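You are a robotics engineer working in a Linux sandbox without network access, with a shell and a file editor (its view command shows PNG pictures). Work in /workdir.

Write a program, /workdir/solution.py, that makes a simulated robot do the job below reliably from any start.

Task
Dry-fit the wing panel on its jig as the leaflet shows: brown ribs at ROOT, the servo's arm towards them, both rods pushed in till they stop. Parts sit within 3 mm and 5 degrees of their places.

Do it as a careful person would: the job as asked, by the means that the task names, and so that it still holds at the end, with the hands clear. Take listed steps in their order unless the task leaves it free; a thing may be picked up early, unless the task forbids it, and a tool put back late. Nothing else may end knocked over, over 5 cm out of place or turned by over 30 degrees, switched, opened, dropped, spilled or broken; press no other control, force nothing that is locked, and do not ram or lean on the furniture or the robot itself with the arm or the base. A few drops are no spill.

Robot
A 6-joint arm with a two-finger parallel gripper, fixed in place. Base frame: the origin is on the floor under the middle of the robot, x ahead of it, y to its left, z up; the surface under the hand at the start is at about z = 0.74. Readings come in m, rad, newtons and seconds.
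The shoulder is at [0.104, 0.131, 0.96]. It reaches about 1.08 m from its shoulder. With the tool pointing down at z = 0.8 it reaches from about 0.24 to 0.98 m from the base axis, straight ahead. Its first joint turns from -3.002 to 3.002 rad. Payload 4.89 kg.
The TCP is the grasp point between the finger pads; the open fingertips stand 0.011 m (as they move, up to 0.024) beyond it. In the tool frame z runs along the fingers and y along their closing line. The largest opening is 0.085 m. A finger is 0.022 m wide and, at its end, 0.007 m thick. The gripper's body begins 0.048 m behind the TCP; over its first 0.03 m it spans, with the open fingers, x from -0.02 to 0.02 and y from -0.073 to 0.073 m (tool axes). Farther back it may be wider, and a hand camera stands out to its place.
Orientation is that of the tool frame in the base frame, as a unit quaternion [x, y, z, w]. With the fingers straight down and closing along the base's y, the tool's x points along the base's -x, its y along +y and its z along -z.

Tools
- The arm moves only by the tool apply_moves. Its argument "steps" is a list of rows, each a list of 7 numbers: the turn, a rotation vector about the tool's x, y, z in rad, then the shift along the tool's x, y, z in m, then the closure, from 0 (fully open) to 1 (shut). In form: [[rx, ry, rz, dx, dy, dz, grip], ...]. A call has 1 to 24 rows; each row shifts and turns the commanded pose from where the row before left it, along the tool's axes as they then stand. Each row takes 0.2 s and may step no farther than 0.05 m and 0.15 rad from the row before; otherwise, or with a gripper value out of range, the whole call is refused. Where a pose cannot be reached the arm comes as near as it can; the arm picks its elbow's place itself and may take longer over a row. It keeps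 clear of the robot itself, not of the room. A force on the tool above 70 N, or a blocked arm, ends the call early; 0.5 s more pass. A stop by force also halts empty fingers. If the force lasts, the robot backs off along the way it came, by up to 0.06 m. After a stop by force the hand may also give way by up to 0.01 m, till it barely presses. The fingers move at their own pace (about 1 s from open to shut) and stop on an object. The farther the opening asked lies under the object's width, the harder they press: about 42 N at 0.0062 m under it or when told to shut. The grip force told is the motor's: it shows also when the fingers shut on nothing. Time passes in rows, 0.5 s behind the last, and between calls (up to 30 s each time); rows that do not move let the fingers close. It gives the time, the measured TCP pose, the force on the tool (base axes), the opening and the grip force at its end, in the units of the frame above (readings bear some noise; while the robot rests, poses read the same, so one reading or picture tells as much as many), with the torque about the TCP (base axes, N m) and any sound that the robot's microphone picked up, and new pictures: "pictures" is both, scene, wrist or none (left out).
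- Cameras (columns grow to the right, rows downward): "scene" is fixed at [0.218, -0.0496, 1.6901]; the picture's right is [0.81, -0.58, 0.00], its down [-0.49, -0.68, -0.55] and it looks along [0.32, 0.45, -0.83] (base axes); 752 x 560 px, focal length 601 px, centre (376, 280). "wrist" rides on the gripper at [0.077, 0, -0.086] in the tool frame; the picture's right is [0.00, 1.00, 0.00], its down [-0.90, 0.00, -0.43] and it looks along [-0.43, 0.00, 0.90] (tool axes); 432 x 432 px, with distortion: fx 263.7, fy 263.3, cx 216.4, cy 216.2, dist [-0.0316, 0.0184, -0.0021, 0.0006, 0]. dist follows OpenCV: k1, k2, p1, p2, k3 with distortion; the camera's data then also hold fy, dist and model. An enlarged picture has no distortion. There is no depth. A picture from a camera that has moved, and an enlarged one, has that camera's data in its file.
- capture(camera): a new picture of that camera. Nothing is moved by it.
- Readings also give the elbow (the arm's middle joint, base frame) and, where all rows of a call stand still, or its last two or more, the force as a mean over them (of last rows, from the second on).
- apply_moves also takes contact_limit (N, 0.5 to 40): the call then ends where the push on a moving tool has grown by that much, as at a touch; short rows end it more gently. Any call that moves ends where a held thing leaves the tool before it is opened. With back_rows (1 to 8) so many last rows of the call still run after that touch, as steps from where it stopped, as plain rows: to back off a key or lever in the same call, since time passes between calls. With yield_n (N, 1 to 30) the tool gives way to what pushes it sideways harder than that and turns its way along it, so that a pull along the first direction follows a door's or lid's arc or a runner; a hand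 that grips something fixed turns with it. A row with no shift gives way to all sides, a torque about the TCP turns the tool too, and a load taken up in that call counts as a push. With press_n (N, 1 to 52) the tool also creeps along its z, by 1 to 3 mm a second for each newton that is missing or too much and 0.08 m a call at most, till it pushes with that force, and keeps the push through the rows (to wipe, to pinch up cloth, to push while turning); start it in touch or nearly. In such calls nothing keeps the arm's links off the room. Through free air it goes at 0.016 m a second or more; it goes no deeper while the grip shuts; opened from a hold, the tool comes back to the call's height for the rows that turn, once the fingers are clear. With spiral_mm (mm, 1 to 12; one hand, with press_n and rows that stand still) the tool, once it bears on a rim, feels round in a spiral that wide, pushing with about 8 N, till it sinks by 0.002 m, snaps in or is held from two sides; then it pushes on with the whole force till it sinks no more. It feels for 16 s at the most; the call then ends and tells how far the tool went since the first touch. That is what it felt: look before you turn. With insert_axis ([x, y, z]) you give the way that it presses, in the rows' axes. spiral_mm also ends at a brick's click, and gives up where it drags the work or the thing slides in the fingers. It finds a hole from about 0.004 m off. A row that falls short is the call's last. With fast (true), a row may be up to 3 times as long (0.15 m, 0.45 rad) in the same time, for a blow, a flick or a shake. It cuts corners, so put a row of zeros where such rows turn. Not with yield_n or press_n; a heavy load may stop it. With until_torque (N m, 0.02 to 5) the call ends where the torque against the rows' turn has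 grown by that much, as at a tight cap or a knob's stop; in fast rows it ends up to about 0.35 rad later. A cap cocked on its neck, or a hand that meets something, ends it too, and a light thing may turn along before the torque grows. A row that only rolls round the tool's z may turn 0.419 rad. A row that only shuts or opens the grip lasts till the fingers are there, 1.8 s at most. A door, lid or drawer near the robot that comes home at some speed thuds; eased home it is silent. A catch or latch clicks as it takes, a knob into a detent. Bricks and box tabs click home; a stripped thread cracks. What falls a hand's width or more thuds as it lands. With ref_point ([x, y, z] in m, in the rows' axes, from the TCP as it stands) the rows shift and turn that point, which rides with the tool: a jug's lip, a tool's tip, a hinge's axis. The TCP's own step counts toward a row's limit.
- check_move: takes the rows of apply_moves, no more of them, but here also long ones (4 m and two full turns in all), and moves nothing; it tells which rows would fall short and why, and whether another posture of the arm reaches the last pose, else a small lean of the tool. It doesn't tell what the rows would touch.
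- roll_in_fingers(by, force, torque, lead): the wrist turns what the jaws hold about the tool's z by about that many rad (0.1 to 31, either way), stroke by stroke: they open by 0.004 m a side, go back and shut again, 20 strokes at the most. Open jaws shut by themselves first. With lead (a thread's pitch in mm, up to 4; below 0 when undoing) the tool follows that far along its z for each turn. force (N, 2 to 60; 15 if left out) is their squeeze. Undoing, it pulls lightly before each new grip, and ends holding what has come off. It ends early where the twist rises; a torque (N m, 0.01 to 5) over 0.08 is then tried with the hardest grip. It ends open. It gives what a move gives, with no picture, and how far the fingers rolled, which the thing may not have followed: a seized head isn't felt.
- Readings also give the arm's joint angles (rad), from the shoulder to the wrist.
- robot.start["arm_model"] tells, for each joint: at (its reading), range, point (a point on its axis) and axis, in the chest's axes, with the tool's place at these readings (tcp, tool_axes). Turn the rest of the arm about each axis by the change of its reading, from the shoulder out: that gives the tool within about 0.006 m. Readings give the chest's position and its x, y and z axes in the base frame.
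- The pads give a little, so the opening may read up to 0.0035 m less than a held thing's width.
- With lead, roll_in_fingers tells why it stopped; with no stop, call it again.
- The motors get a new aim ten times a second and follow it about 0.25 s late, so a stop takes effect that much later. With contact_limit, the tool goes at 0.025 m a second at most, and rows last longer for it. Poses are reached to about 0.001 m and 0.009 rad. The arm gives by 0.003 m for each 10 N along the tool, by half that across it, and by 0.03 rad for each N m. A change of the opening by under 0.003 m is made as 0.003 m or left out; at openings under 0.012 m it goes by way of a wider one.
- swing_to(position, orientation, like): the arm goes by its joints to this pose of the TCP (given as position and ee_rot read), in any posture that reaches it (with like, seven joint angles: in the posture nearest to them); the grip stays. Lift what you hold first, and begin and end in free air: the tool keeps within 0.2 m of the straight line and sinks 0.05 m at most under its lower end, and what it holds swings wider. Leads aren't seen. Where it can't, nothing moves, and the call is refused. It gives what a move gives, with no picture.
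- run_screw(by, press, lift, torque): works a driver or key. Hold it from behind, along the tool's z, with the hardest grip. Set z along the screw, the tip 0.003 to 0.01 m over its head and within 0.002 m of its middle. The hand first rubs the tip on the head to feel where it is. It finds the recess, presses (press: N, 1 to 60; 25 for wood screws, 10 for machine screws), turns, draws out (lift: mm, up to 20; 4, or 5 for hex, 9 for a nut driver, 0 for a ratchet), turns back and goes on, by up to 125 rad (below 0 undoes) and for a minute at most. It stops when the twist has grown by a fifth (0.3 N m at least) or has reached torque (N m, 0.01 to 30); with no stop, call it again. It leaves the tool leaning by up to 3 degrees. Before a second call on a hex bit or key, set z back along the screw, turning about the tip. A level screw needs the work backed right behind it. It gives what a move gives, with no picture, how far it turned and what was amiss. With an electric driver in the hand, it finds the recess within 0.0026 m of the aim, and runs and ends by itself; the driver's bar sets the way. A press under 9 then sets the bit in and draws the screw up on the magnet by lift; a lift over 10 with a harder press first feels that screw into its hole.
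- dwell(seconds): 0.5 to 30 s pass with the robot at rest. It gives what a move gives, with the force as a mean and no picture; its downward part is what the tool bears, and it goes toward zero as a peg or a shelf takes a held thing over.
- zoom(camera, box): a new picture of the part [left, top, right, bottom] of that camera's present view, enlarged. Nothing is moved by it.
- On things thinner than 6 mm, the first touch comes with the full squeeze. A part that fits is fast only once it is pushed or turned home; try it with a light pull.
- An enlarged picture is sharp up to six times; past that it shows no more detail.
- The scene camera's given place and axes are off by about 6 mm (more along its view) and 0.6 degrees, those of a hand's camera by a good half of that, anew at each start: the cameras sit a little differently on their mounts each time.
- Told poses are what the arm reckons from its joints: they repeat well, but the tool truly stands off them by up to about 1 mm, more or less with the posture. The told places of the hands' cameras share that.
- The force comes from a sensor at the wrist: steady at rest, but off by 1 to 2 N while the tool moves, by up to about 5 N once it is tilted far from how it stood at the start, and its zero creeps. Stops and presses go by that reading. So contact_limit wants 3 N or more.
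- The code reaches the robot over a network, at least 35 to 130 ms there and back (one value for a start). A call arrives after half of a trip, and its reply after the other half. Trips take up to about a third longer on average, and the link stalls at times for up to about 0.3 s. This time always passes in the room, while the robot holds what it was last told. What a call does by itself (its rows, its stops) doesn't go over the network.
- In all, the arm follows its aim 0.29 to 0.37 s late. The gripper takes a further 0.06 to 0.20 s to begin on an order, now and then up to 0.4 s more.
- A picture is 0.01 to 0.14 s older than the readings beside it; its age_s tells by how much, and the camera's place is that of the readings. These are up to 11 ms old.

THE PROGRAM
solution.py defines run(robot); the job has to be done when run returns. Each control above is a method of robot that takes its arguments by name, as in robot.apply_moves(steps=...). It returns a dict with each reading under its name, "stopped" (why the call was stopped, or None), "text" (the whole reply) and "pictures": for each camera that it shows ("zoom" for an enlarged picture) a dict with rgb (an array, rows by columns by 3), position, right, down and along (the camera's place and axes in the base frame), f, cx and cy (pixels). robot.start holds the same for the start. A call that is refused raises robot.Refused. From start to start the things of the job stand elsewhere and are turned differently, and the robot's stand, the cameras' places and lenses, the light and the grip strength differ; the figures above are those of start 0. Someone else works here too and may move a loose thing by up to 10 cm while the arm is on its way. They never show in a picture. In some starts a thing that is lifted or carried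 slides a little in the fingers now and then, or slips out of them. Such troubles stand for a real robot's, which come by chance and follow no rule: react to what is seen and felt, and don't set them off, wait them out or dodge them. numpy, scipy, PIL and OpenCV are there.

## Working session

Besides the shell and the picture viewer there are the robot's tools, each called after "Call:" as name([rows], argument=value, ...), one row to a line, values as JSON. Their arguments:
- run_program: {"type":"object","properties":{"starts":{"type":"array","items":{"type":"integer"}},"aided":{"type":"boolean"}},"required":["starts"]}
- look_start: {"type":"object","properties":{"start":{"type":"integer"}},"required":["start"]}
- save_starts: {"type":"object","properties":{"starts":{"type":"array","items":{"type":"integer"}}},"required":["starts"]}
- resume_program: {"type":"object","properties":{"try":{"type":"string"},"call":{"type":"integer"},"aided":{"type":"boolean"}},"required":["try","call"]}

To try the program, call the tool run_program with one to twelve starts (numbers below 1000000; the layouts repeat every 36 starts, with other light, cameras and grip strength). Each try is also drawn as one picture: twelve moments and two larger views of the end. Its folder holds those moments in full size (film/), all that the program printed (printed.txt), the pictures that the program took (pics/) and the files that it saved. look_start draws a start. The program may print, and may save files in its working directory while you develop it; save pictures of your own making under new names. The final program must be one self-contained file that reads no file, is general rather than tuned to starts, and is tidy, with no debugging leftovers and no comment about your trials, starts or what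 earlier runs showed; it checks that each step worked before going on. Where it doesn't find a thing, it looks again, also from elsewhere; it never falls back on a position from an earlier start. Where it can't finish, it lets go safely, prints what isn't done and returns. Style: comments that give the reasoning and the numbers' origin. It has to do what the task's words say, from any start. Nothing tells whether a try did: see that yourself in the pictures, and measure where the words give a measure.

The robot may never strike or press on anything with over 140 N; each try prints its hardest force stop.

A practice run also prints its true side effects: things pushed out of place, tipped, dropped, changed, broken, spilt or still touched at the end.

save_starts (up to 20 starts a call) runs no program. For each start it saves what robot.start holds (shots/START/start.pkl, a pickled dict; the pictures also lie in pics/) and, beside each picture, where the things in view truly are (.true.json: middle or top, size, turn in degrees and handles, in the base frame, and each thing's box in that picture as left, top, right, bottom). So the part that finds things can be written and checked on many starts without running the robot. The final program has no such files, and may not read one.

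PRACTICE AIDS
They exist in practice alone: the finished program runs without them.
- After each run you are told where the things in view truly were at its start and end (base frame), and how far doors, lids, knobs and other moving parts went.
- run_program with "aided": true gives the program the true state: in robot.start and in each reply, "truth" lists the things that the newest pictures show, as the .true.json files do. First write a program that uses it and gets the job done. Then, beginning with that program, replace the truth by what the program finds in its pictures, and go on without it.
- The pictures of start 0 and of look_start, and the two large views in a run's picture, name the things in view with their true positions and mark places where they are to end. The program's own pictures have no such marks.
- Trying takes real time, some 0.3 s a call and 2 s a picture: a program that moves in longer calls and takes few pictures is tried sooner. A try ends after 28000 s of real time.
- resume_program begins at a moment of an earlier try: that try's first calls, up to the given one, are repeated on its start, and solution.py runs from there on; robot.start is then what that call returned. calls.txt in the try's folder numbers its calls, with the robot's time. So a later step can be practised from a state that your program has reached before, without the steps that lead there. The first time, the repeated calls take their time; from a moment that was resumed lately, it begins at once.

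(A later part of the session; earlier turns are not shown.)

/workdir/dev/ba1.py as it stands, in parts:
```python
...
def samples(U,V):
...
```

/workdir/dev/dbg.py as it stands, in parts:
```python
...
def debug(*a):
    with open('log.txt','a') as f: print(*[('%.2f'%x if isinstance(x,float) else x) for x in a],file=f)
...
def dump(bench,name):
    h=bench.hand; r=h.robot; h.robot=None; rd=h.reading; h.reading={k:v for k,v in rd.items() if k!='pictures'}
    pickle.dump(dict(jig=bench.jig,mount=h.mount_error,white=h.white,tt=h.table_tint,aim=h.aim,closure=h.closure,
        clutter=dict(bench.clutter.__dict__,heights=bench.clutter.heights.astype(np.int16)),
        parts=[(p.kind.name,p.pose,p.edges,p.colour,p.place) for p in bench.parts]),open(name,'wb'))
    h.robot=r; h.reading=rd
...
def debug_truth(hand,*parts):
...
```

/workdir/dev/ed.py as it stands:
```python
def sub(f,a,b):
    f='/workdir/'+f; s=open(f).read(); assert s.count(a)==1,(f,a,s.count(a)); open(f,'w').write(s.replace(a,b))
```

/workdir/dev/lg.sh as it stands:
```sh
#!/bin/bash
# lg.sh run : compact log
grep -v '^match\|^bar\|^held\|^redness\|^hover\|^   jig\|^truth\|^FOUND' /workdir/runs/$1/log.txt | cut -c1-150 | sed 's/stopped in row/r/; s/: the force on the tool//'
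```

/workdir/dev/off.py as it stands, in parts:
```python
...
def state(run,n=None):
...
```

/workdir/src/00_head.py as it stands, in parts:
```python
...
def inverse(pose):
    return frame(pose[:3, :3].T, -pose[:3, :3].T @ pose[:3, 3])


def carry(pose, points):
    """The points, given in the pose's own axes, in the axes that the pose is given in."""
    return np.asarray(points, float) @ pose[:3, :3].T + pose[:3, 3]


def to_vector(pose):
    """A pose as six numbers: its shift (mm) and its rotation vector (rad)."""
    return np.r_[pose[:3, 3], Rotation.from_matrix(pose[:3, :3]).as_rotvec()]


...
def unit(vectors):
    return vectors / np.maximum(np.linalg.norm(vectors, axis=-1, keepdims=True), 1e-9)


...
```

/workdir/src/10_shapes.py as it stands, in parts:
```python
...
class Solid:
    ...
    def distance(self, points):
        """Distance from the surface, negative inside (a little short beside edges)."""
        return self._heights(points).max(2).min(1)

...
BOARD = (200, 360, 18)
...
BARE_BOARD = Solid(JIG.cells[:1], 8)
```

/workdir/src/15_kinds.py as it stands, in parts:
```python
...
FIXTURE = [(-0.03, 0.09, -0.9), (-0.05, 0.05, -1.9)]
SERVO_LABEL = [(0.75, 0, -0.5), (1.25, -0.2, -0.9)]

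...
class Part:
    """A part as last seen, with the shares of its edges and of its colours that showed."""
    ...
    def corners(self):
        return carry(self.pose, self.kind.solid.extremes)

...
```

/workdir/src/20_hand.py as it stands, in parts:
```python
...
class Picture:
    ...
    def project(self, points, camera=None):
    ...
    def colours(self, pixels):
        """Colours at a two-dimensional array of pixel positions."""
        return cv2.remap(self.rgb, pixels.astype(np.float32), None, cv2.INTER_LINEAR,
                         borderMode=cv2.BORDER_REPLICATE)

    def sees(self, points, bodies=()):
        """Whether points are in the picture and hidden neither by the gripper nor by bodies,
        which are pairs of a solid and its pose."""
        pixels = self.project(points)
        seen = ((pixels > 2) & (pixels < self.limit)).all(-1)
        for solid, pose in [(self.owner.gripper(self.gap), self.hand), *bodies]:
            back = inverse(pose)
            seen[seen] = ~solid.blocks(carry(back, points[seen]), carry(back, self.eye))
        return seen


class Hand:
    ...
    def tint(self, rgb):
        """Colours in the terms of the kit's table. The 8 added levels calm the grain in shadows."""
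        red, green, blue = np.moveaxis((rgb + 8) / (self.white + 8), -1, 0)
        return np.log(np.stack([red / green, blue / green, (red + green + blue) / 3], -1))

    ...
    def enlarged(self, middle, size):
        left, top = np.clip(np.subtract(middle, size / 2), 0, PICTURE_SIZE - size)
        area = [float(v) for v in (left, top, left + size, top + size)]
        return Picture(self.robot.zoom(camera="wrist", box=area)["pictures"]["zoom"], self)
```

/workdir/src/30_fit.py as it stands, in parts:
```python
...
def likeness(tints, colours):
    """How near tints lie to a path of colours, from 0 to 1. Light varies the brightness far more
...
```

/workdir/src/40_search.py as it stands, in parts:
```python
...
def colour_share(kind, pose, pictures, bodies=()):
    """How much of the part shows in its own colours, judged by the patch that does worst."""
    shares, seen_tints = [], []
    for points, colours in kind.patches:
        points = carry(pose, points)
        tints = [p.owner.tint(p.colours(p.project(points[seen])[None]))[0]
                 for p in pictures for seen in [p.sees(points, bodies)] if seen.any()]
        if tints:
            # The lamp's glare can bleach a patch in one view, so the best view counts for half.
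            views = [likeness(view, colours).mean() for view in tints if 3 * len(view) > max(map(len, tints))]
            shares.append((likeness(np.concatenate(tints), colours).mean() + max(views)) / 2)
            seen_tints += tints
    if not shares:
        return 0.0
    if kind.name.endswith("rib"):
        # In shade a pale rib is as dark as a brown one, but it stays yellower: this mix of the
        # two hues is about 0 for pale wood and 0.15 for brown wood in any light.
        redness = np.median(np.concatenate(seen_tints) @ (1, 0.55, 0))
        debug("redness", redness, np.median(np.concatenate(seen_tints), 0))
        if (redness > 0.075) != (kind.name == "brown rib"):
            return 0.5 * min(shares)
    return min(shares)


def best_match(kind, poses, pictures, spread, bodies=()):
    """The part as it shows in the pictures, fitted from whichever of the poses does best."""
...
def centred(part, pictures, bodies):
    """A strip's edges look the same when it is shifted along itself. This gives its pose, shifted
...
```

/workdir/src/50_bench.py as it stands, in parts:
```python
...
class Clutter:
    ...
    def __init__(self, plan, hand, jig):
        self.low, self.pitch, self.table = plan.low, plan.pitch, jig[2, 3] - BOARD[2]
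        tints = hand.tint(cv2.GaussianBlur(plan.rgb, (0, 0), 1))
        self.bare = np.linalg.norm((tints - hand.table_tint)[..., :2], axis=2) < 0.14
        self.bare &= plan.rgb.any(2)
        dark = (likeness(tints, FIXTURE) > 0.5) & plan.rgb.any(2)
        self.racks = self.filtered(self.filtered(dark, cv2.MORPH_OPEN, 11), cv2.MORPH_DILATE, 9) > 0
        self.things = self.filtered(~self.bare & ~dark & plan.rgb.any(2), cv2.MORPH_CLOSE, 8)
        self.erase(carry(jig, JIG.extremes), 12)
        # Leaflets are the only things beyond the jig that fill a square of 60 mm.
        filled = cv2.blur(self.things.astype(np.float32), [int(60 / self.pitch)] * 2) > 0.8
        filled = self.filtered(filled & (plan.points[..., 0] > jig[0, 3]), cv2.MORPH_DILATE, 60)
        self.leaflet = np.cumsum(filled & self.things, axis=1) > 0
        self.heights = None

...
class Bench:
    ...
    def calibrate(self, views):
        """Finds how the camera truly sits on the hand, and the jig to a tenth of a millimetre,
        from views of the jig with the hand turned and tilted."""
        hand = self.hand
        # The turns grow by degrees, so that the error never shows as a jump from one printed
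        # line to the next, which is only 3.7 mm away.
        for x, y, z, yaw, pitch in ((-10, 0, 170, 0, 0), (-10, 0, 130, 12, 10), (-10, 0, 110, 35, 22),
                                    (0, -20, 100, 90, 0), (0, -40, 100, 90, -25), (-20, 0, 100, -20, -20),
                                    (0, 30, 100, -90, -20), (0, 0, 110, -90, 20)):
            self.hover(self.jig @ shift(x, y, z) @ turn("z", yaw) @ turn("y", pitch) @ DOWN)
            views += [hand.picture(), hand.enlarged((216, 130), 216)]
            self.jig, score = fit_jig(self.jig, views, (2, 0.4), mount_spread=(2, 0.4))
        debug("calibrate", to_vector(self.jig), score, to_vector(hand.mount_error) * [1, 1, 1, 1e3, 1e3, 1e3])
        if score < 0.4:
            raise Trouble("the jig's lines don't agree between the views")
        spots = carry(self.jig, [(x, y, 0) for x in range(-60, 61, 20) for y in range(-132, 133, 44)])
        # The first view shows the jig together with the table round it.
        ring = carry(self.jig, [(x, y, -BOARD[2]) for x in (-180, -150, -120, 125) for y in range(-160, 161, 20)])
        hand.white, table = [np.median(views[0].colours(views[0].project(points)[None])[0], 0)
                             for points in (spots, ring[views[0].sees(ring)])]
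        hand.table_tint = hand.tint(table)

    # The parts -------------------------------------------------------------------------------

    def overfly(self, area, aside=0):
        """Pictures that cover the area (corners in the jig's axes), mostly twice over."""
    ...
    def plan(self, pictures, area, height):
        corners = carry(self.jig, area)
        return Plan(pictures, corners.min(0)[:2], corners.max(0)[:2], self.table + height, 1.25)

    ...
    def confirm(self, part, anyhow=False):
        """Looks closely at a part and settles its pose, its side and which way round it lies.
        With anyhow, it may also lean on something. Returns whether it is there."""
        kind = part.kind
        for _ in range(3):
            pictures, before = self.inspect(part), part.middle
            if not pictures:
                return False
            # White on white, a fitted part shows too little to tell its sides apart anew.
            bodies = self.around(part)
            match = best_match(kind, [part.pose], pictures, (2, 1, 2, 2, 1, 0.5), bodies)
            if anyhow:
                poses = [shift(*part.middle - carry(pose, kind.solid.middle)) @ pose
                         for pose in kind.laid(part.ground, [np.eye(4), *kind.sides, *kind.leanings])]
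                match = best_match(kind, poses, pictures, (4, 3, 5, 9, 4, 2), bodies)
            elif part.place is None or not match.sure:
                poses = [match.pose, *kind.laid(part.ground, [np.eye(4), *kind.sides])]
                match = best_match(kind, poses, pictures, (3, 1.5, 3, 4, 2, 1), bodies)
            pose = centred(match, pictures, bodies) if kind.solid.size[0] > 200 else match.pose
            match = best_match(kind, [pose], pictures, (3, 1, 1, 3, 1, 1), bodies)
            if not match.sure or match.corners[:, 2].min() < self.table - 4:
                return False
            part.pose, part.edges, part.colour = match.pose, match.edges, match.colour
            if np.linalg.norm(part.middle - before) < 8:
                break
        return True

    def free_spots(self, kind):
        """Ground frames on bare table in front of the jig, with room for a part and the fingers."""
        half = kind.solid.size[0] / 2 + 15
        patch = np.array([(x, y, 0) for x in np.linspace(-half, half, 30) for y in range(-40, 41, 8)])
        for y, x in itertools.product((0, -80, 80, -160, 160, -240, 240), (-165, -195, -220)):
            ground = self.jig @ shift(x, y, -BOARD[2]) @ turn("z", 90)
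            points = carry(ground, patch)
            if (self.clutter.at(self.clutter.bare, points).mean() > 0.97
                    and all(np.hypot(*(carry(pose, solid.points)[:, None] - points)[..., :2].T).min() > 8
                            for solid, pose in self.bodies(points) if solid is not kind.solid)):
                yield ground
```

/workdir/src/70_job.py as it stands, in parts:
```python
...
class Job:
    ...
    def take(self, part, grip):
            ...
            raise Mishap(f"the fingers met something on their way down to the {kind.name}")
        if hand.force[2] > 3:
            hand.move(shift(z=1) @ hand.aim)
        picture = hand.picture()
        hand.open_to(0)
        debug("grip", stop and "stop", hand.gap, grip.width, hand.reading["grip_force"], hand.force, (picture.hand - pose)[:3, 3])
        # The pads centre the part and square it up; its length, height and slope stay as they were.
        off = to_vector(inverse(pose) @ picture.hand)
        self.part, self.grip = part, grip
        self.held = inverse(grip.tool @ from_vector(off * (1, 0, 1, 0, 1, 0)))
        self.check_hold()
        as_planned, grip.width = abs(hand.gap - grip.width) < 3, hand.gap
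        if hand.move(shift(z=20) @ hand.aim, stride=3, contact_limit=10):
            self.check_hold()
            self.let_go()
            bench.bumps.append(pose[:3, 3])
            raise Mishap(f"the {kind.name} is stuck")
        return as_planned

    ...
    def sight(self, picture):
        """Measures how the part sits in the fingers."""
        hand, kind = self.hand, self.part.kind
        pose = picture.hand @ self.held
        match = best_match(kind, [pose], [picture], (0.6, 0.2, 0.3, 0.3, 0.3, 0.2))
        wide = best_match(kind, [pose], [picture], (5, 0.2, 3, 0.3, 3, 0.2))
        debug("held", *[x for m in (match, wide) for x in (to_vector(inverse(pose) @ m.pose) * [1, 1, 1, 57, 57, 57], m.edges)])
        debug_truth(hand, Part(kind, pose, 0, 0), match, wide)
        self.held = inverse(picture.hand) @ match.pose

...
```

View /tmp/m1.png

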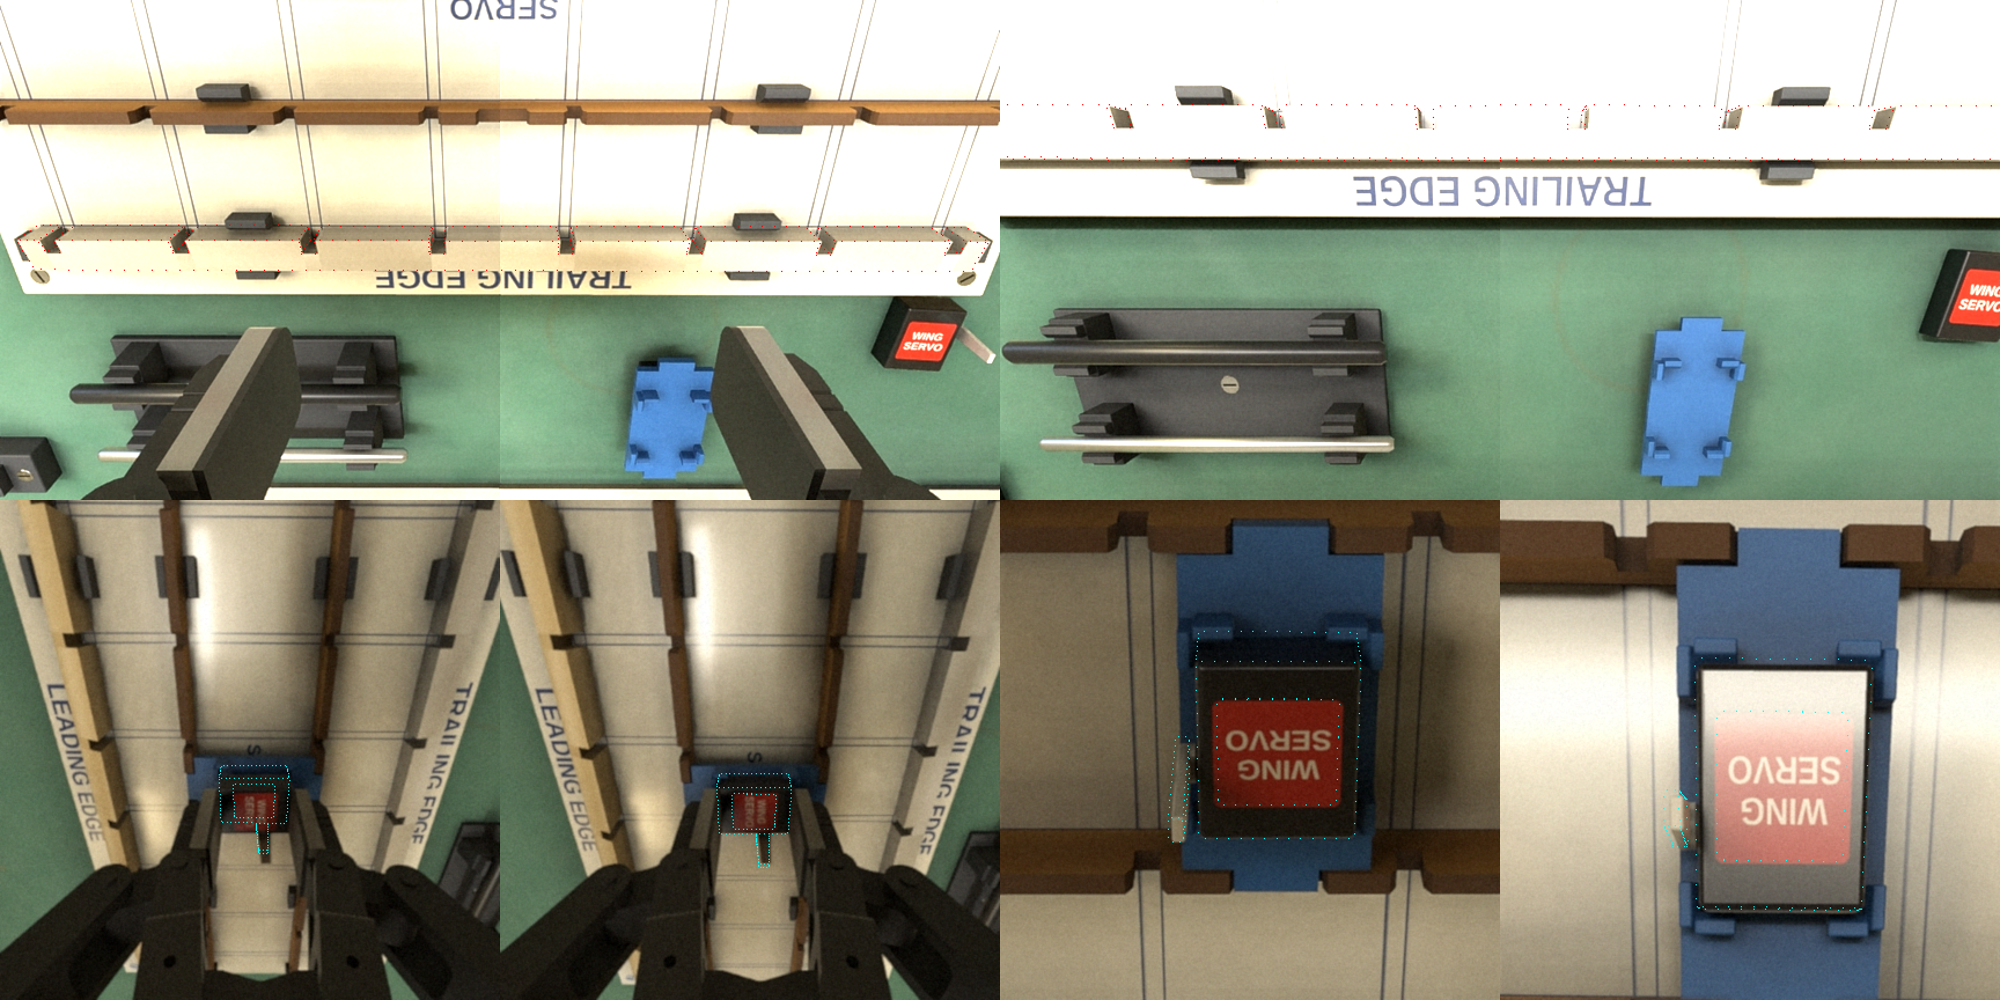

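```bash
cd /workdir; cat > /tmp/a.py <<'E'
import sys; sys.path.insert(0,'dev')
from off import *
def show(j,k,pics,pose):
    print(j.hand.white,j.hand.table_tint)
    for p in pics:
        for pts,col in k.patches:
            w=carry(pose,pts); s=p.sees(w)
            if s.any():
                t=j.hand.tint(p.colours(p.project(w[s])[None]))[0]; print('  ',np.median(t,0),likeness(t,col).mean().round(2),end='')
        print()
j=state('023_start53',283); k=j.K['trailing edge strip']
show(j,k,j.pics(283,293),j.bench.jig@k.places[0])
j=state('023_start38',236); k=j.K['servo']
show(j,k,j.pics(234,244),j.bench.jig@k.places[0])
j=state('023_start36',419); k=j.K['servo']
show(j,k,j.pics(415,428),j.bench.jig@k.places[0])
j=state('023_start42',259); k=j.K['servo']
show(j,k,j.pics(250,259),j.bench.jig@k.places[0])
E
python3 /tmp/a.py
```

```text
[254.92 254.29 232.34] [-0.26 -0.12 -0.54]
   [ 0.1  -0.15 -0.16] 0.24   [ 0.06 -0.05  0.09] 0.8   [ 0.06 -0.04  0.23] 0.87
   [ 0.08 -0.1   0.  ] 0.49   [ 0.1  -0.15 -0.2 ] 0.24
   [ 0.09 -0.13 -0.09] 0.33   [ 0.07 -0.07  0.12] 0.65
   [ 0.06 -0.05  0.28] 0.82   [ 0.06 -0.05  0.22] 0.78
   [ 0.06 -0.04  0.25] 0.83   [ 0.06 -0.04  0.2 ] 0.85
[203.68 188.09 152.9 ] [-0.32 -0.05 -0.66]
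   [ 0.3  -0.   -1.54] 0.11   [ 0.15 -0.19 -1.63] 0.03
   [ 1.05 -0.17 -1.43] 0.28   [ 0.15 -0.16 -1.43] 0.16
   [ 1.14 -0.28 -1.29] 0.47   [ 0.   -0.   -0.67] 1.0
   [ 0.19  0.11 -0.01] 0.13   [-0.01  0.05  0.1 ] 0.97
[196.62 183.62 153.03] [-0.33 -0.07 -0.61]
   [ 0.2   0.02 -1.52] 0.11   [ 0.12 -0.16 -1.58] 0.04
   [ 0.19  0.03 -1.46] 0.11   [ 0.15 -0.16 -1.51] 0.03
   [ 1.02 -0.08 -1.39] 0.22   [ 0.13 -0.12 -1.34] 0.32
   [ 1.12 -0.3  -1.23] 0.45   [ 0.01 -0.03 -0.63] 0.99
   [ 0.19  0.09 -0.03] 0.12   [-0.03  0.05  0.03] 0.96
[171.55 162.77 139.35] [-0.32 -0.05 -0.62]
   [ 0.51 -0.16 -1.33] 0.14   [ 0.03 -0.06 -0.3 ] 0.97
   [ 0.87 -0.21 -1.29] 0.23   [ 0.03 -0.05 -0.31] 0.97
   [ 1.1  -0.27 -1.08] 0.68   [ 0.04 -0.05 -0.61] 0.94
   [0.23 0.12 0.02] 0.12   [-0.02  0.07  0.14] 0.92
```

```bash
cd /workdir; cat > /tmp/e.py <<'E'
import sys; sys.path.insert(0,'dev')
from ed import sub
sub('src/50_bench.py','''        # Leaflets are the only things beyond the jig that fill a square of 60 mm.
''','''        # Leaflets are the only things behind the jig and the ribs' rack that fill a square of 60 mm.
''')
sub('src/50_bench.py','(plan.points[..., 0] > jig[0, 3])','(plan.points[..., 0] > jig[0, 3] + 130)')
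sub('src/15_kinds.py','SERVO_LABEL = [(0.75, 0, -0.5), (1.25, -0.2, -0.9)]','SERVO_LABEL = [(0.75, 0, -0.5), (1.25, -0.2, -0.9), (1.05, -0.2, -1.45)]')
sub('src/50_bench.py','''        spots = carry(self.jig, [(x, y, 0) for x in range(-60, 61, 20) for y in range(-132, 133, 44)])
        # The first view shows the jig together with the table round it.
        ring = carry(self.jig, [(x, y, -BOARD[2]) for x in (-180, -150, -120, 125) for y in range(-160, 161, 20)])
        hand.white, table = [np.median(views[0].colours(views[0].project(points)[None])[0], 0)
                             for points in (spots, ring[views[0].sees(ring)])]
        hand.table_tint = hand.tint(table)
''','''        spots = carry(self.jig, [(x, y, 0) for x in range(-60, 61, 20) for y in range(-132, 133, 44)])
        ring = carry(self.jig, [(x, y, -BOARD[2]) for x in (-180, -150, -120, 125) for y in range(-160, 161, 20)])
        # The first view shows the jig with the table round it, and sets the brightness. Its white
        # may be overexposed, so the hue comes from wherever the jig isn't.
        whites = np.concatenate([view.samples(spots) for view in views])
        hue = np.median(unit(whites[whites.max(1) < 245]), 0)
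        hand.white = hue * (np.median(views[0].samples(spots), 0) / hue).max()
        hand.table_tint = hand.tint(np.median(views[0].samples(ring), 0))
        debug("white", hand.white, np.median(views[0].samples(spots), 0), hand.table_tint)
''')
sub('src/20_hand.py','''    def sees(self, points, bodies=()):''','''    def samples(self, points, bodies=()):
        """The colours of those of the points that it sees."""
        return self.colours(self.project(points)[None])[0][self.sees(points, bodies)]

    def sees(self, points, bodies=()):''')
sub('src/40_search.py','''        tints = [p.owner.tint(p.colours(p.project(points[seen])[None]))[0]
                 for p in pictures for seen in [p.sees(points, bodies)] if seen.any()]
''','''        tints = [p.owner.tint(colour) for p in pictures if len(colour := p.samples(points, bodies))]
''')
sub('src/50_bench.py','''            pose = centred(match, pictures, bodies) if kind.solid.size[0] > 200 else match.pose
            match = best_match(kind, [pose], pictures, (3, 1, 1, 3, 1, 1), bodies)
            if not match.sure or match.corners[:, 2].min() < self.table - 4:
                return False
''','''            poses = [match.pose, *[centred(match, pictures, bodies)] * int(kind.solid.size[0] > 200)]
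            match = best_match(kind, poses, pictures, (3, 1, 1, 3, 1, 1), bodies)
            if not match.sure or self.sunk(match):
                return False
''')
sub('src/50_bench.py','''    def free_spots(self, kind):''','''    def sunk(self, part):
        """Whether a sighting puts the part into the table or the jig's board."""
        in_board = BARE_BOARD.distance(carry(inverse(self.jig), part.corners))
        return part.corners[:, 2].min() < self.table - 4 or (in_board < -3).sum() > 1

    def free_spots(self, kind):''')
sub('src/70_job.py','''        wide = best_match(kind, [pose], [picture], (5, 0.2, 3, 0.3, 3, 0.2))
        debug("held", *[x for m in (match, wide) for x in (to_vector(inverse(pose) @ m.pose) * [1, 1, 1, 57, 57, 57], m.edges)])
        debug_truth(hand, Part(kind, pose, 0, 0), match, wide)
''','''        debug_truth(hand, Part(kind, pose, 0, 0), match)
        if self.fresh:
            hand.enlarged((216, 170), 220)
            debug_held(hand, kind, pose)
        self.fresh = False
''')
sub('src/70_job.py','''        self.part, self.grip = part, grip
''','''        self.part, self.grip = part, grip
        self.fresh = True
''')
E
python3 /tmp/e.py; cat >> dev/dbg.py <<'E'
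def debug_held(hand,kind,pose):
    T=hand.robot.truth
    if not T: return
    T=T['things'] if isinstance(T,dict) else T
    T=[t for t in T if 'centre' in t]
    t=min(T,key=lambda t:np.linalg.norm(np.array(t['centre'])*1000-carry(pose,kind.solid.middle)))
    with open('held.pk','ab') as f: pickle.dump((hand.robot.n,kind.name,pose,t),f)
E
dev/build.sh dev/dbg.py dev/t_run.py
```

```text
(no output)
```

Call:
run_program(starts=[42,53,37,38], aided=true)

```text
start 42: the program ran to its end; ended at 1629 s after 904 calls; force stops 1, the hardest at 79 N; side effects: none; picture: runs/025_start42/film.png
truly, at the start (base frame, m): tip plate middle [0.569, 0.672, 0.766], turned -90.0 degrees; pale rib middle [0.569, 0.817, 0.762], turned -90.0 degrees; pale rib middle [0.569, 0.788, 0.762], turned -90.0 degrees; pale rib middle [0.569, 0.73, 0.762], turned -90.0 degrees; pale rib middle [0.569, 0.701, 0.762], turned -90.0 degrees; pale rib middle [0.569, 0.614, 0.762], turned -90.0 degrees; root rib middle [0.569, 0.759, 0.762], turned -90.0 degrees; root rib middle [0.569, 0.643, 0.762], turned -90.0 degrees; slotted spar middle [0.644, 0.172, 0.747], turned 1.0 degrees; slotted spar middle [0.64, 0.129, 0.759], turned -1.0 degrees; leading edge strip middle [0.644, 0.086, 0.76], turned 0.0 degrees; trailing edge strip middle [0.644, 0.055, 0.758], turned 0.0 degrees; top spar middle [0.644, 0.024, 0.755], turned 0.0 degrees; top spar middle [0.799, -0.033, 0.743], turned 2.0 degrees; wing joiner rod middle [0.717, 0.275, 0.764], turned -90.0 degrees; locating rod middle [0.751, 0.275, 0.763], turned -90.0 degrees
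truly, at the end (base frame, m): tip plate middle [0.576, 0.534, 0.776], turned -90.0 degrees; pale rib middle [0.575, 0.49, 0.772], turned -90.0 degrees; pale rib middle [0.575, 0.358, 0.772], turned -90.0 degrees; pale rib middle [0.575, 0.314, 0.772], turned -90.0 degrees; root rib middle [0.575, 0.27, 0.772], turned -90.0 degrees; root rib middle [0.575, 0.226, 0.772], turned -90.0 degrees; slotted spar middle [0.543, 0.38, 0.765], turned 90.0 degrees; slotted spar middle [0.603, 0.38, 0.765], turned 90.0 degrees; leading edge strip middle [0.498, 0.38, 0.766], turned -90.0 degrees; trailing edge strip middle [0.652, 0.38, 0.764], turned -90.0 degrees; top spar middle [0.543, 0.375, 0.782], turned 90.0 degrees; top spar middle [0.603, 0.376, 0.777], turned 90.0 degrees; wing joiner rod middle [0.717, 0.275, 0.764], turned -90.0 degrees; locating rod middle [0.751, 0.275, 0.763], turned -90.0 degrees; standard servo middle [0.674, -0.135, 0.763], turned -86.0 degrees; standard servo middle [0.68, -0.197, 0.763], turned -97.0 degrees
Trying again: the arm was stopped on its way (stopped in row 14: the force on the tool passed its limit at 79 N (the readings are from after the stop); the commanded pose is now the measured one).
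Trying again: the black rod is not between the fingers.
Trying again: the fingers met something on their way down to the black rod.
Trying again: the fingers met something on their way down to the black rod.
Trying again: the fingers met something on their way down to the black rod.
Trying again: the fingers met something on their way down to the black rod.
Trying again: the fingers met something on their way down to the black rod.
Trying again: the fingers met something on their way down to the black rod.
Trying again: the fingers met something on their way down to the black rod.
Trying again: the fingers met something on their way down to the black rod.
Trying again: the fingers met something on their way down to the black rod.
Trying again: the fingers met something on their way down to the black rod.
Trying again: the fingers met something on their way down to the black rod.
Trying again: the fingers met something on their way down to the black rod.
Trying again: the fingers met something on their way down to the black rod.
Trying again: the fingers met something on their way down to the black rod.
Trying again: the fingers met something on their way down to the black rod.
Trying again: the fingers met something on their way down to the black rod.
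Trying again: the fingers met something on their way down to the black rod.
Trying again: the fingers met something on their way down to the black rod.
Trying again: the fingers met something on their way down to the black rod.
Trying again: the fingers met something on their way down to the black rod.
Trying again: the fingers met something on their way down to the black rod.
Trying again: the fingers met something on their way down to the black rod.
Trying again: the fingers met something on their way down to the black rod.
Trying again: the fingers met something on their way down to the black rod.
the black rod could not be fitted

start 53: the program ran to its end; ended at 618 s after 407 calls; force stops 0; side effects: none; picture: runs/025_start53/film.png
truly, at the start (base frame, m): tip plate middle [0.569, 0.621, 0.766], turned -90.0 degrees; pale rib middle [0.569, 0.766, 0.762], turned -90.0 degrees; pale rib middle [0.569, 0.737, 0.762], turned -90.0 degrees; pale rib middle [0.569, 0.679, 0.762], turned -90.0 degrees; pale rib middle [0.569, 0.65, 0.762], turned -90.0 degrees; pale rib middle [0.569, 0.563, 0.762], turned -90.0 degrees; root rib middle [0.569, 0.708, 0.762], turned -90.0 degrees; root rib middle [0.569, 0.592, 0.762], turned -90.0 degrees; slotted spar middle [0.62, 0.137, 0.742], turned 3.0 degrees; slotted spar middle [0.644, 0.067, 0.759], turned 0.0 degrees; leading edge strip middle [0.644, 0.036, 0.76], turned 0.0 degrees; trailing edge strip middle [0.644, 0.005, 0.758], turned 0.0 degrees; top spar middle [0.644, -0.026, 0.755], turned 0.0 degrees; top spar middle [0.644, -0.057, 0.755], turned 0.0 degrees; wing joiner rod middle [0.717, 0.225, 0.764], turned -90.0 degrees; locating rod middle [0.751, 0.225, 0.763],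 turned -90.0 degrees
truly, at the end (base frame, m): tip plate middle [0.569, 0.621, 0.766], turned -90.0 degrees; pale rib middle [0.569, 0.679, 0.762], turned -90.0 degrees; pale rib middle [0.569, 0.65, 0.762], turned -90.0 degrees; pale rib middle [0.569, 0.563, 0.762], turned -90.0 degrees; root rib middle [0.569, 0.708, 0.762], turned -90.0 degrees; root rib middle [0.569, 0.592, 0.762], turned -90.0 degrees; slotted spar middle [0.603, 0.33, 0.765], turned 90.0 degrees; slotted spar middle [0.543, 0.33, 0.765], turned 90.0 degrees; leading edge strip middle [0.498, 0.33, 0.766], turned -90.0 degrees; trailing edge strip middle [0.653, 0.33, 0.764], turned -90.0 degrees; top spar middle [0.644, -0.026, 0.755], turned 0.0 degrees; top spar middle [0.644, -0.057, 0.755], turned 0.0 degrees; wing joiner rod middle [0.717, 0.225, 0.764], turned -90.0 degrees; locating rod middle [0.751, 0.225, 0.763], turned -90.0 degrees; servo mount middle [0.573, 0.33, 0.772], turned -90.0 degrees; flat wing servo middle [0.701, 0.502, 0.753], turned 86.0 degrees
Trying again: there is no room for the fingers round the servo.
Trying again: there is no room for the fingers round the servo.
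Trying again: there is no room for the fingers round the servo.
Trying again: there is no room for the fingers round the servo.
Trying again: there is no room for the fingers round the servo.
Trying again: there is no room for the fingers round the servo.
Trying again: there is no room for the fingers round the servo.
Trying again: there is no room for the fingers round the servo.
Trying again: there is no room for the fingers round the servo.
Trying again: there is no room for the fingers round the servo.
Trying again: there is no room for the fingers round the servo.
Trying again: there is no room for the fingers round the servo.
Trying again: there is no room for the fingers round the servo.
Trying again: there is no room for the fingers round the servo.
Trying again: there is no room for the fingers round the servo.
Trying again: there is no room for the fingers round the servo.
Trying again: there is no room for the fingers round the servo.
Trying again: there is no room for the fingers round the servo.
Trying again: there is no room for the fingers round the servo.
Trying again: there is no room for the fingers round the servo.
Trying again: there is no room for the fingers round the servo.
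Trying again: there is no room for the fingers round the servo.
Trying again: there is no room for the fingers round the servo.
Trying again: there is no room for the fingers round the servo.
Trying again: there is no room for the fingers round the servo.
the servo could not be fitted

start 37: the program ran to its end; ended at 1787 s after 1270 calls; force stops 0; side effects: none; picture: runs/025_start37/film.png
truly, at the start (base frame, m): tip plate middle [0.619, 0.421, 0.766], turned -90.0 degrees; pale rib middle [0.619, 0.566, 0.762], turned -90.0 degrees; pale rib middle [0.619, 0.537, 0.762], turned -90.0 degrees; pale rib middle [0.619, 0.479, 0.762], turned -90.0 degrees; pale rib middle [0.619, 0.45, 0.762], turned -90.0 degrees; root rib middle [0.619, 0.508, 0.762], turned -90.0 degrees; root rib middle [0.619, 0.392, 0.762], turned -90.0 degrees; slotted spar middle [0.603, -0.072, 0.747], turned 2.0 degrees; slotted spar middle [0.694, -0.133, 0.759], turned 0.0 degrees; leading edge strip middle [0.694, -0.164, 0.76], turned 0.0 degrees; trailing edge strip middle [0.694, -0.195, 0.758], turned 0.0 degrees; top spar middle [0.694, -0.226, 0.755], turned 0.0 degrees; top spar middle [0.613, -0.304, 0.743], turned 161.0 degrees; wing joiner rod middle [0.767, 0.025, 0.764], turned -90.0 degrees; locating rod middle [0.801, 0.025, 0.763], turned -90.0 degrees; servo mount middle [0.789, 0.2, 0.758], turned -90.0 degrees
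truly, at the end (base frame, m): tip plate middle [0.625, 0.284, 0.776], turned -90.0 degrees; pale rib middle [0.625, 0.24, 0.772], turned -90.0 degrees; pale rib middle [0.625, 0.196, 0.772], turned -90.0 degrees; pale rib middle [0.626, 0.152, 0.772], turned -90.0 degrees; pale rib middle [0.626, 0.108, 0.772], turned -90.0 degrees; pale rib middle [0.626, 0.065, 0.772], turned -90.0 degrees; root rib middle [0.626, 0.021, 0.772], turned -90.0 degrees; root rib middle [0.626, -0.024, 0.772], turned -90.0 degrees; slotted spar middle [0.593, 0.13, 0.765], turned 90.0 degrees; slotted spar middle [0.653, 0.13, 0.765], turned 90.0 degrees; leading edge strip middle [0.548, 0.13, 0.766], turned -90.0 degrees; trailing edge strip middle [0.703, 0.13, 0.764], turned -90.0 degrees; top spar middle [0.593, 0.125, 0.782], turned 90.0 degrees; top spar middle [0.653, 0.125, 0.777], turned 90.0 degrees; wing joiner rod middle [0.607, -0.002, 0.77], turned -90.0 degrees; locating rod middle [0.801, 0.025, 0.763], turned -90.0 degrees
Trying again: the pale rib will not go into its place.
Trying again: the pale rib will not go into its place.
Trying again: the pale rib will not go into its place.
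Trying again: the pale rib will not go into its place.
Trying again: the pale rib will not go into its place.
Trying again: the pale rib will not go into its place.
Trying again: the black rod is not between the fingers.
Trying again: there is no room for the fingers round the steel rod.
Trying again: there is no room for the fingers round the steel rod.
Trying again: there is no room for the fingers round the steel rod.
Trying again: there is no room for the fingers round the steel rod.
Trying again: there is no room for the fingers round the steel rod.
Trying again: there is no room for the fingers round the steel rod.
Trying again: there is no room for the fingers round the steel rod.
Trying again: there is no room for the fingers round the steel rod.
Trying again: there is no room for the fingers round the steel rod.
Trying again: there is no room for the fingers round the steel rod.
Trying again: there is no room for the fingers round the steel rod.
Trying again: there is no room for the fingers round the steel rod.
Trying again: there is no room for the fingers round the steel rod.
Trying again: there is no room for the fingers round the steel rod.
Trying again: there is no room for the fingers round the steel rod.
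Trying again: there is no room for the fingers round the steel rod.
Trying again: there is no room for the fingers round the steel rod.
Trying again: there is no room for the fingers round the steel rod.
Trying again: there is no room for the fingers round the steel rod.
Trying again: there is no room for the fingers round the steel rod.
Trying again: there is no room for the fingers round the steel rod.
Trying again: there is no room for the fingers round the steel rod.
Trying again: there is no room for the fingers round the steel rod.
Trying again: there is no room for the fingers round the steel rod.
Trying again: there is no room for the fingers round the steel rod.
the steel rod could not be fitted

start 38: the program ran to its end; ended at 521 s after 375 calls; force stops 0; side effects: none; picture: runs/025_start38/film.png
truly, at the start (base frame, m): tip plate middle [0.569, 0.671, 0.766], turned -90.0 degrees; pale rib middle [0.569, 0.816, 0.762], turned -90.0 degrees; pale rib middle [0.569, 0.787, 0.762], turned -90.0 degrees; pale rib middle [0.569, 0.729, 0.762], turned -90.0 degrees; pale rib middle [0.569, 0.7, 0.762], turned -90.0 degrees; pale rib middle [0.569, 0.613, 0.762], turned -90.0 degrees; root rib middle [0.569, 0.758, 0.762], turned -90.0 degrees; root rib middle [0.569, 0.642, 0.762], turned -90.0 degrees; slotted spar middle [0.577, 0.151, 0.756], turned -5.0 degrees; slotted spar middle [0.555, 0.191, 0.747], turned -1.0 degrees; leading edge strip middle [0.644, 0.086, 0.76], turned 0.0 degrees; trailing edge strip middle [0.793, -0.053, 0.746], turned -174.0 degrees; top spar middle [0.644, 0.024, 0.755], turned 0.0 degrees; top spar middle [0.644, -0.007, 0.755], turned 0.0 degrees; wing joiner rod middle [0.717, 0.275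, 0.764], turned -90.0 degrees; locating rod middle [0.751, 0.275, 0.763], turned -90.0 degrees
truly, at the end (base frame, m): tip plate middle [0.569, 0.671, 0.766], turned -90.0 degrees; pale rib middle [0.569, 0.816, 0.762], turned -90.0 degrees; pale rib middle [0.569, 0.787, 0.762], turned -90.0 degrees; pale rib middle [0.569, 0.729, 0.762], turned -90.0 degrees; pale rib middle [0.569, 0.7, 0.762], turned -90.0 degrees; pale rib middle [0.569, 0.613, 0.762], turned -90.0 degrees; root rib middle [0.569, 0.758, 0.762], turned -90.0 degrees; root rib middle [0.569, 0.642, 0.762], turned -90.0 degrees; slotted spar middle [0.603, 0.38, 0.765], turned 90.0 degrees; slotted spar middle [0.543, 0.38, 0.765], turned 90.0 degrees; leading edge strip middle [0.498, 0.38, 0.766], turned -90.0 degrees; trailing edge strip middle [0.652, 0.38, 0.764], turned -90.0 degrees; top spar middle [0.644, 0.024, 0.755], turned 0.0 degrees; top spar middle [0.644, -0.007, 0.755], turned 0.0 degrees; wing joiner rod middle [0.717, 0.275, 0.764], turned -90.0 degrees; locating rod middle [0.751, 0.275, 0.763], turned -90.0 degrees
Trying again: the servo is no longer where it was.
Trying again: there is no room for the fingers round the servo.
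Trying again: there is no room for the fingers round the servo.
Trying again: there is no room for the fingers round the servo.
Trying again: there is no room for the fingers round the servo.
Trying again: there is no room for the fingers round the servo.
Trying again: there is no room for the fingers round the servo.
Trying again: there is no room for the fingers round the servo.
Trying again: there is no room for the fingers round the servo.
Trying again: there is no room for the fingers round the servo.
Trying again: there is no room for the fingers round the servo.
Trying again: there is no room for the fingers round the servo.
Trying again: there is no room for the fingers round the servo.
Trying again: there is no room for the fingers round the servo.
Trying again: there is no room for the fingers round the servo.
Trying again: there is no room for the fingers round the servo.
Trying again: there is no room for the fingers round the servo.
Trying again: there is no room for the fingers round the servo.
Trying again: there is no room for the fingers round the servo.
Trying again: there is no room for the fingers round the servo.
Trying again: there is no room for the fingers round the servo.
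Trying again: there is no room for the fingers round the servo.
Trying again: there is no room for the fingers round the servo.
Trying again: there is no room for the fingers round the servo.
Trying again: there is no room for the fingers round the servo.
the servo could not be fitted
```

```bash
cd /workdir; awk '/===== black rod/,0' runs/025_start42/log.txt | grep -v '^redness\|^   jig' | cut -c1-170 | head -30; grep -n 'passed its limit' -B4 runs/025_start42/moves.txt | cut -c1-200; echo; awk '/===== black rod/,0' runs/025_start37/log.txt | grep -v '^redness\|^   jig\|^bar\|^match' | cut -c1-170 | head -30; grep 'FOUND.*rod' runs/025_start*/log.txt; dev/lg.sh 025_start53 | awk '/===== servo [0-9]/,0' | head -5;  dev/lg.sh 025_start38 | awk '/===== servo [0-9]/,0' | head -9
```

```text
===== black rod 604 795.16
match black rod 0.19/0.76/16
match black rod 0.26/0.81/38 0.26/0.73/20
match black rod 0.30/0.82/40
seen 608 [ 140.1 -105.1   11.2] h87 tilt 4 0.30 0.81778675 mis 161.4 TRUE wing joi [ 2.38  0.49 -4.7 ] yaw -90.0 tilt 7
plan [713.52 253.16 788.49  -3.73   3.93  86.54] 1.72 20.04 8.04
match black rod 0.45/0.94/40
hover [-0.4   0.89 -0.31  0.01  0.09 -0.02]
grip None 0.00 8.04 29.90 [ 2.7 -1.7  8.2] [-0.55 -1.34 -0.57]
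MISHAP the black rod is not between the fingers
bar black rod 1 [759. 273. 741.  90.]
match black rod 0.37/0.52/86
bar black rod 1 [524. 279. 741.  90.]
match black rod 0.24/0.43/21
bar black rod 1 [547. 283. 741.  90.]
match black rod 0.22/0.24/4
bar black rod 1 [548. 468. 741.  90.]
match black rod 0.36/0.68/24
bar black rod 1 [750. 273. 751.  86.]
match black rod 0.23/0.63/24
bar black rod 1 [716. 275. 751.  86.]
match black rod 0.31/0.82/94
bar black rod 1 [552. 284. 759.  90.]
match black rod 0.23/0.29/10
bar black rod 1 [552. 469. 759.  90.]
match black rod 0.36/0.68/23
bar black rod 1 [527. 280. 759.  90.]
match black rod 0.33/0.47/47
bar black rod 1 [612. 284. 759.  90.]
match black rod 0.18/0.67/1
290-523 apply_moves 6 {'contact_limit': 5} t=863.0 [564.1  24.1 792.5] gap 18.4 F [ 0.7 -0.4  0.7] T [ 0.07  0.08 -0.02] 
291-524 apply_moves 15 {'contact_limit': 4} t=866.8 [564.3  24.2 771.2] gap 18.4 F [ 0.6 -0.5  0.3] T [ 0.09  0.08 -0.02] 
292-526 apply_moves 2 {} t=868.5 [564.3  24.3 771.2] gap 6.0 F [ 0.8 -0.1  0.1] T [0.08 0.1  0.05] 
293-527 apply_moves 8 {'contact_limit': 10} t=870.9 [564.3  24.2 790.8] gap 6.0 F [ 0.5  0.1 -0.7] T [-0.01  0.07 -0.02] 
294:528 apply_moves 17 {} t=875.2 [544.7 185.9 832.7] gap 47.6 F [ -1.  -12.3   1.6] T [-0.98 -0.15 -2.85] stopped in row 14: the force on the tool passed its limit at 79 N (the readings are from afte

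===== black rod 1052 1301.29
seen 1056 [ 140.  -105.5   10.8] h87 tilt 5 0.27 0.80534273 mis 161.3 TRUE wing joi [ 1.54  0.1  -4.71] yaw -90.0 tilt 7
plan [764.43   3.74 788.71  -4.41  -4.2  -92.22] 1.71 20.04 8.04
hover [ 0.26  0.19  0.02  0.   -0.    0.14]
grip None 0.00 8.04 31.90 [-0.2  0.7  5.9] [ 0.81 -0.42 -0.52]
MISHAP the black rod is not between the fingers
try [ 809.45 -147.69  778.91] 0.50 0.97675425
try [767.    25.78 764.28] 0.34 0.97899413
seen 1082 [ 141.3 -105.3    4.3] h90 tilt 1 0.40 0.95216215 mis 159.4 TRUE wing joi [ 0.17 -0.13  1.82] yaw -90.0 tilt 1
plan [766.9    2.13 782.86   0.     0.   -89.37] 2.69 20.04 8.04
hover [ 0.05  0.01 -0.39  0.01 -0.09 -0.15]
grip None 8.10 8.04 42.20 [-1.1 -0.2  0.7] [ 0.41 -0.71  0.42]
truth 1093 wing joiner rod [0.35 0.96 2.2 ] [0.37 0.87 2.16] -90.00 4
thread stopped in row 10: the force on the tool [-0.6 -2.7  0.2] 9.40
truth 1100 wing joiner rod [-0.43  0.38  2.69] [-0.47  0.3   2.66] -90.00 4
truth 1102 wing joiner rod [-0.07  0.51  2.42] [-0.03  0.5   2.42] -90.00 4
thread stopped in row 10: the force on the tool [-0.8 -2.  -0.5] 9.30
truth 1114 wing joiner rod [-0.44  0.14  2.42] [-0.48  0.07  2.37] -89.00 4
truth 1116 wing joiner rod [0.21 0.41 2.09] [0.26 0.41 2.07] -90.00 4
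thread stopped in row 10: the force on the tool [-0.7 -1.6  0. ] 9.57
truth 1122 wing joiner rod [-0.47  0.05  2.47] [-0.52  0.01  2.46] -89.00 4
truth 1124 wing joiner rod [-0.21  0.44  2.28] [-0.16  0.47  2.28] -90.00 4
thread None [-0.2 -1.   0.5] 68.73
truth 1129 wing joiner rod [0.12 0.3  1.99] [0.15 0.2  2.  ] -90.00 4
push stopped in row 16: the force on the tool [-1.2 -2.8  0.2] [ -17.79 -207.73   31.76]
seen 1142 [ -17.8 -131.4   11.9] h90 tilt 1 0.45 0.7725706 mis 1.6 TRUE wing joi [-0.76 -0.47  0.3 ] yaw -90.0 tilt 9
===== steel rod 1142 1456.38
seen 1147 [219.2 205.3 -15.5] h90 tilt 3 0.23 0.76715577 mis 338.3 TRUE wing lea [  94.28 -145.97  130.6 ] yaw -90.0 tilt 0
MISHAP there is no room for the fingers round the steel rod
seen 1152 [219.2 205.2 -14.9] h90 tilt 5 0.21 0.7518356 mis 338.2 TRUE wing lea [  94.27 -145.85  130.  ] yaw -90.0 tilt 0
runs/025_start37/log.txt:FOUND steel rod [842.79 336.13 749.85] 89.59 True 0.45 0.98071194
runs/025_start37/log.txt:FOUND black rod [764.7   26.09 769.16] 84.03 True 0.29 0.9137027
runs/025_start38/log.txt:FOUND steel rod [753.48 275.16 761.42] 90.37 True 0.40 0.919978
runs/025_start38/log.txt:FOUND black rod [712.03 275.57 761.02] 84.81 True 0.27 0.8330245
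runs/025_start42/log.txt:FOUND steel rod [751.82 273.59 767.78] 89.38 True 0.42 0.9364961
runs/025_start42/log.txt:FOUND black rod [714.68 275.2  770.28] 86.10 True 0.29 0.9125782
runs/025_start53/log.txt:FOUND steel rod [791.81 391.73 752.39] 89.56 True 0.42 0.9713573
runs/025_start53/log.txt:FOUND black rod [714.44 226.59 769.91] 84.28 True 0.33 0.9262994
===== servo 280 364.22
seen 284 [125.6 173.1  -6.1] h86 tilt 1 0.33 0.87955576 mis 202.5 TRUE pale rib [-131.99   59.22    9.94] yaw -90.0 tilt 0
MISHAP there is no room for the fingers round the servo
seen 289 [125.7 173.   -4.9] h86 tilt 2 0.31 0.92687434 mis 202.3 TRUE pale rib [-132.09   59.35    8.8 ] yaw -90.0 tilt 0
MISHAP there is no room for the fingers round the servo
===== servo 229 282.13
seen 233 [115.6 235.3  -5.6] h84 tilt 0 0.31 0.95216584 mis 264.6 TRUE pale rib [-121.67   -2.62    9.51] yaw -90.0 tilt 0
plan [690.5  613.83 768.99   0.     0.    84.15] 3.36 42.03 30.03
MISHAP the servo is no longer where it was
try [761.78 673.73 751.22] 0.36 0.9063654
seen 257 [186.5 293.3  -5.9] h81 tilt 1 0.24 0.97044766 mis 322.6 TRUE tip plat [-192.63   -2.64   13.76] yaw -90.0 tilt 0
MISHAP there is no room for the fingers round the servo
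seen 262 [186.5 292.8  -5.4] h80 tilt 0 0.24 0.9654974 mis 322.0 TRUE tip plat [-192.69   -2.1    13.24] yaw -90.0 tilt 0
MISHAP there is no room for the fingers round the servo
```

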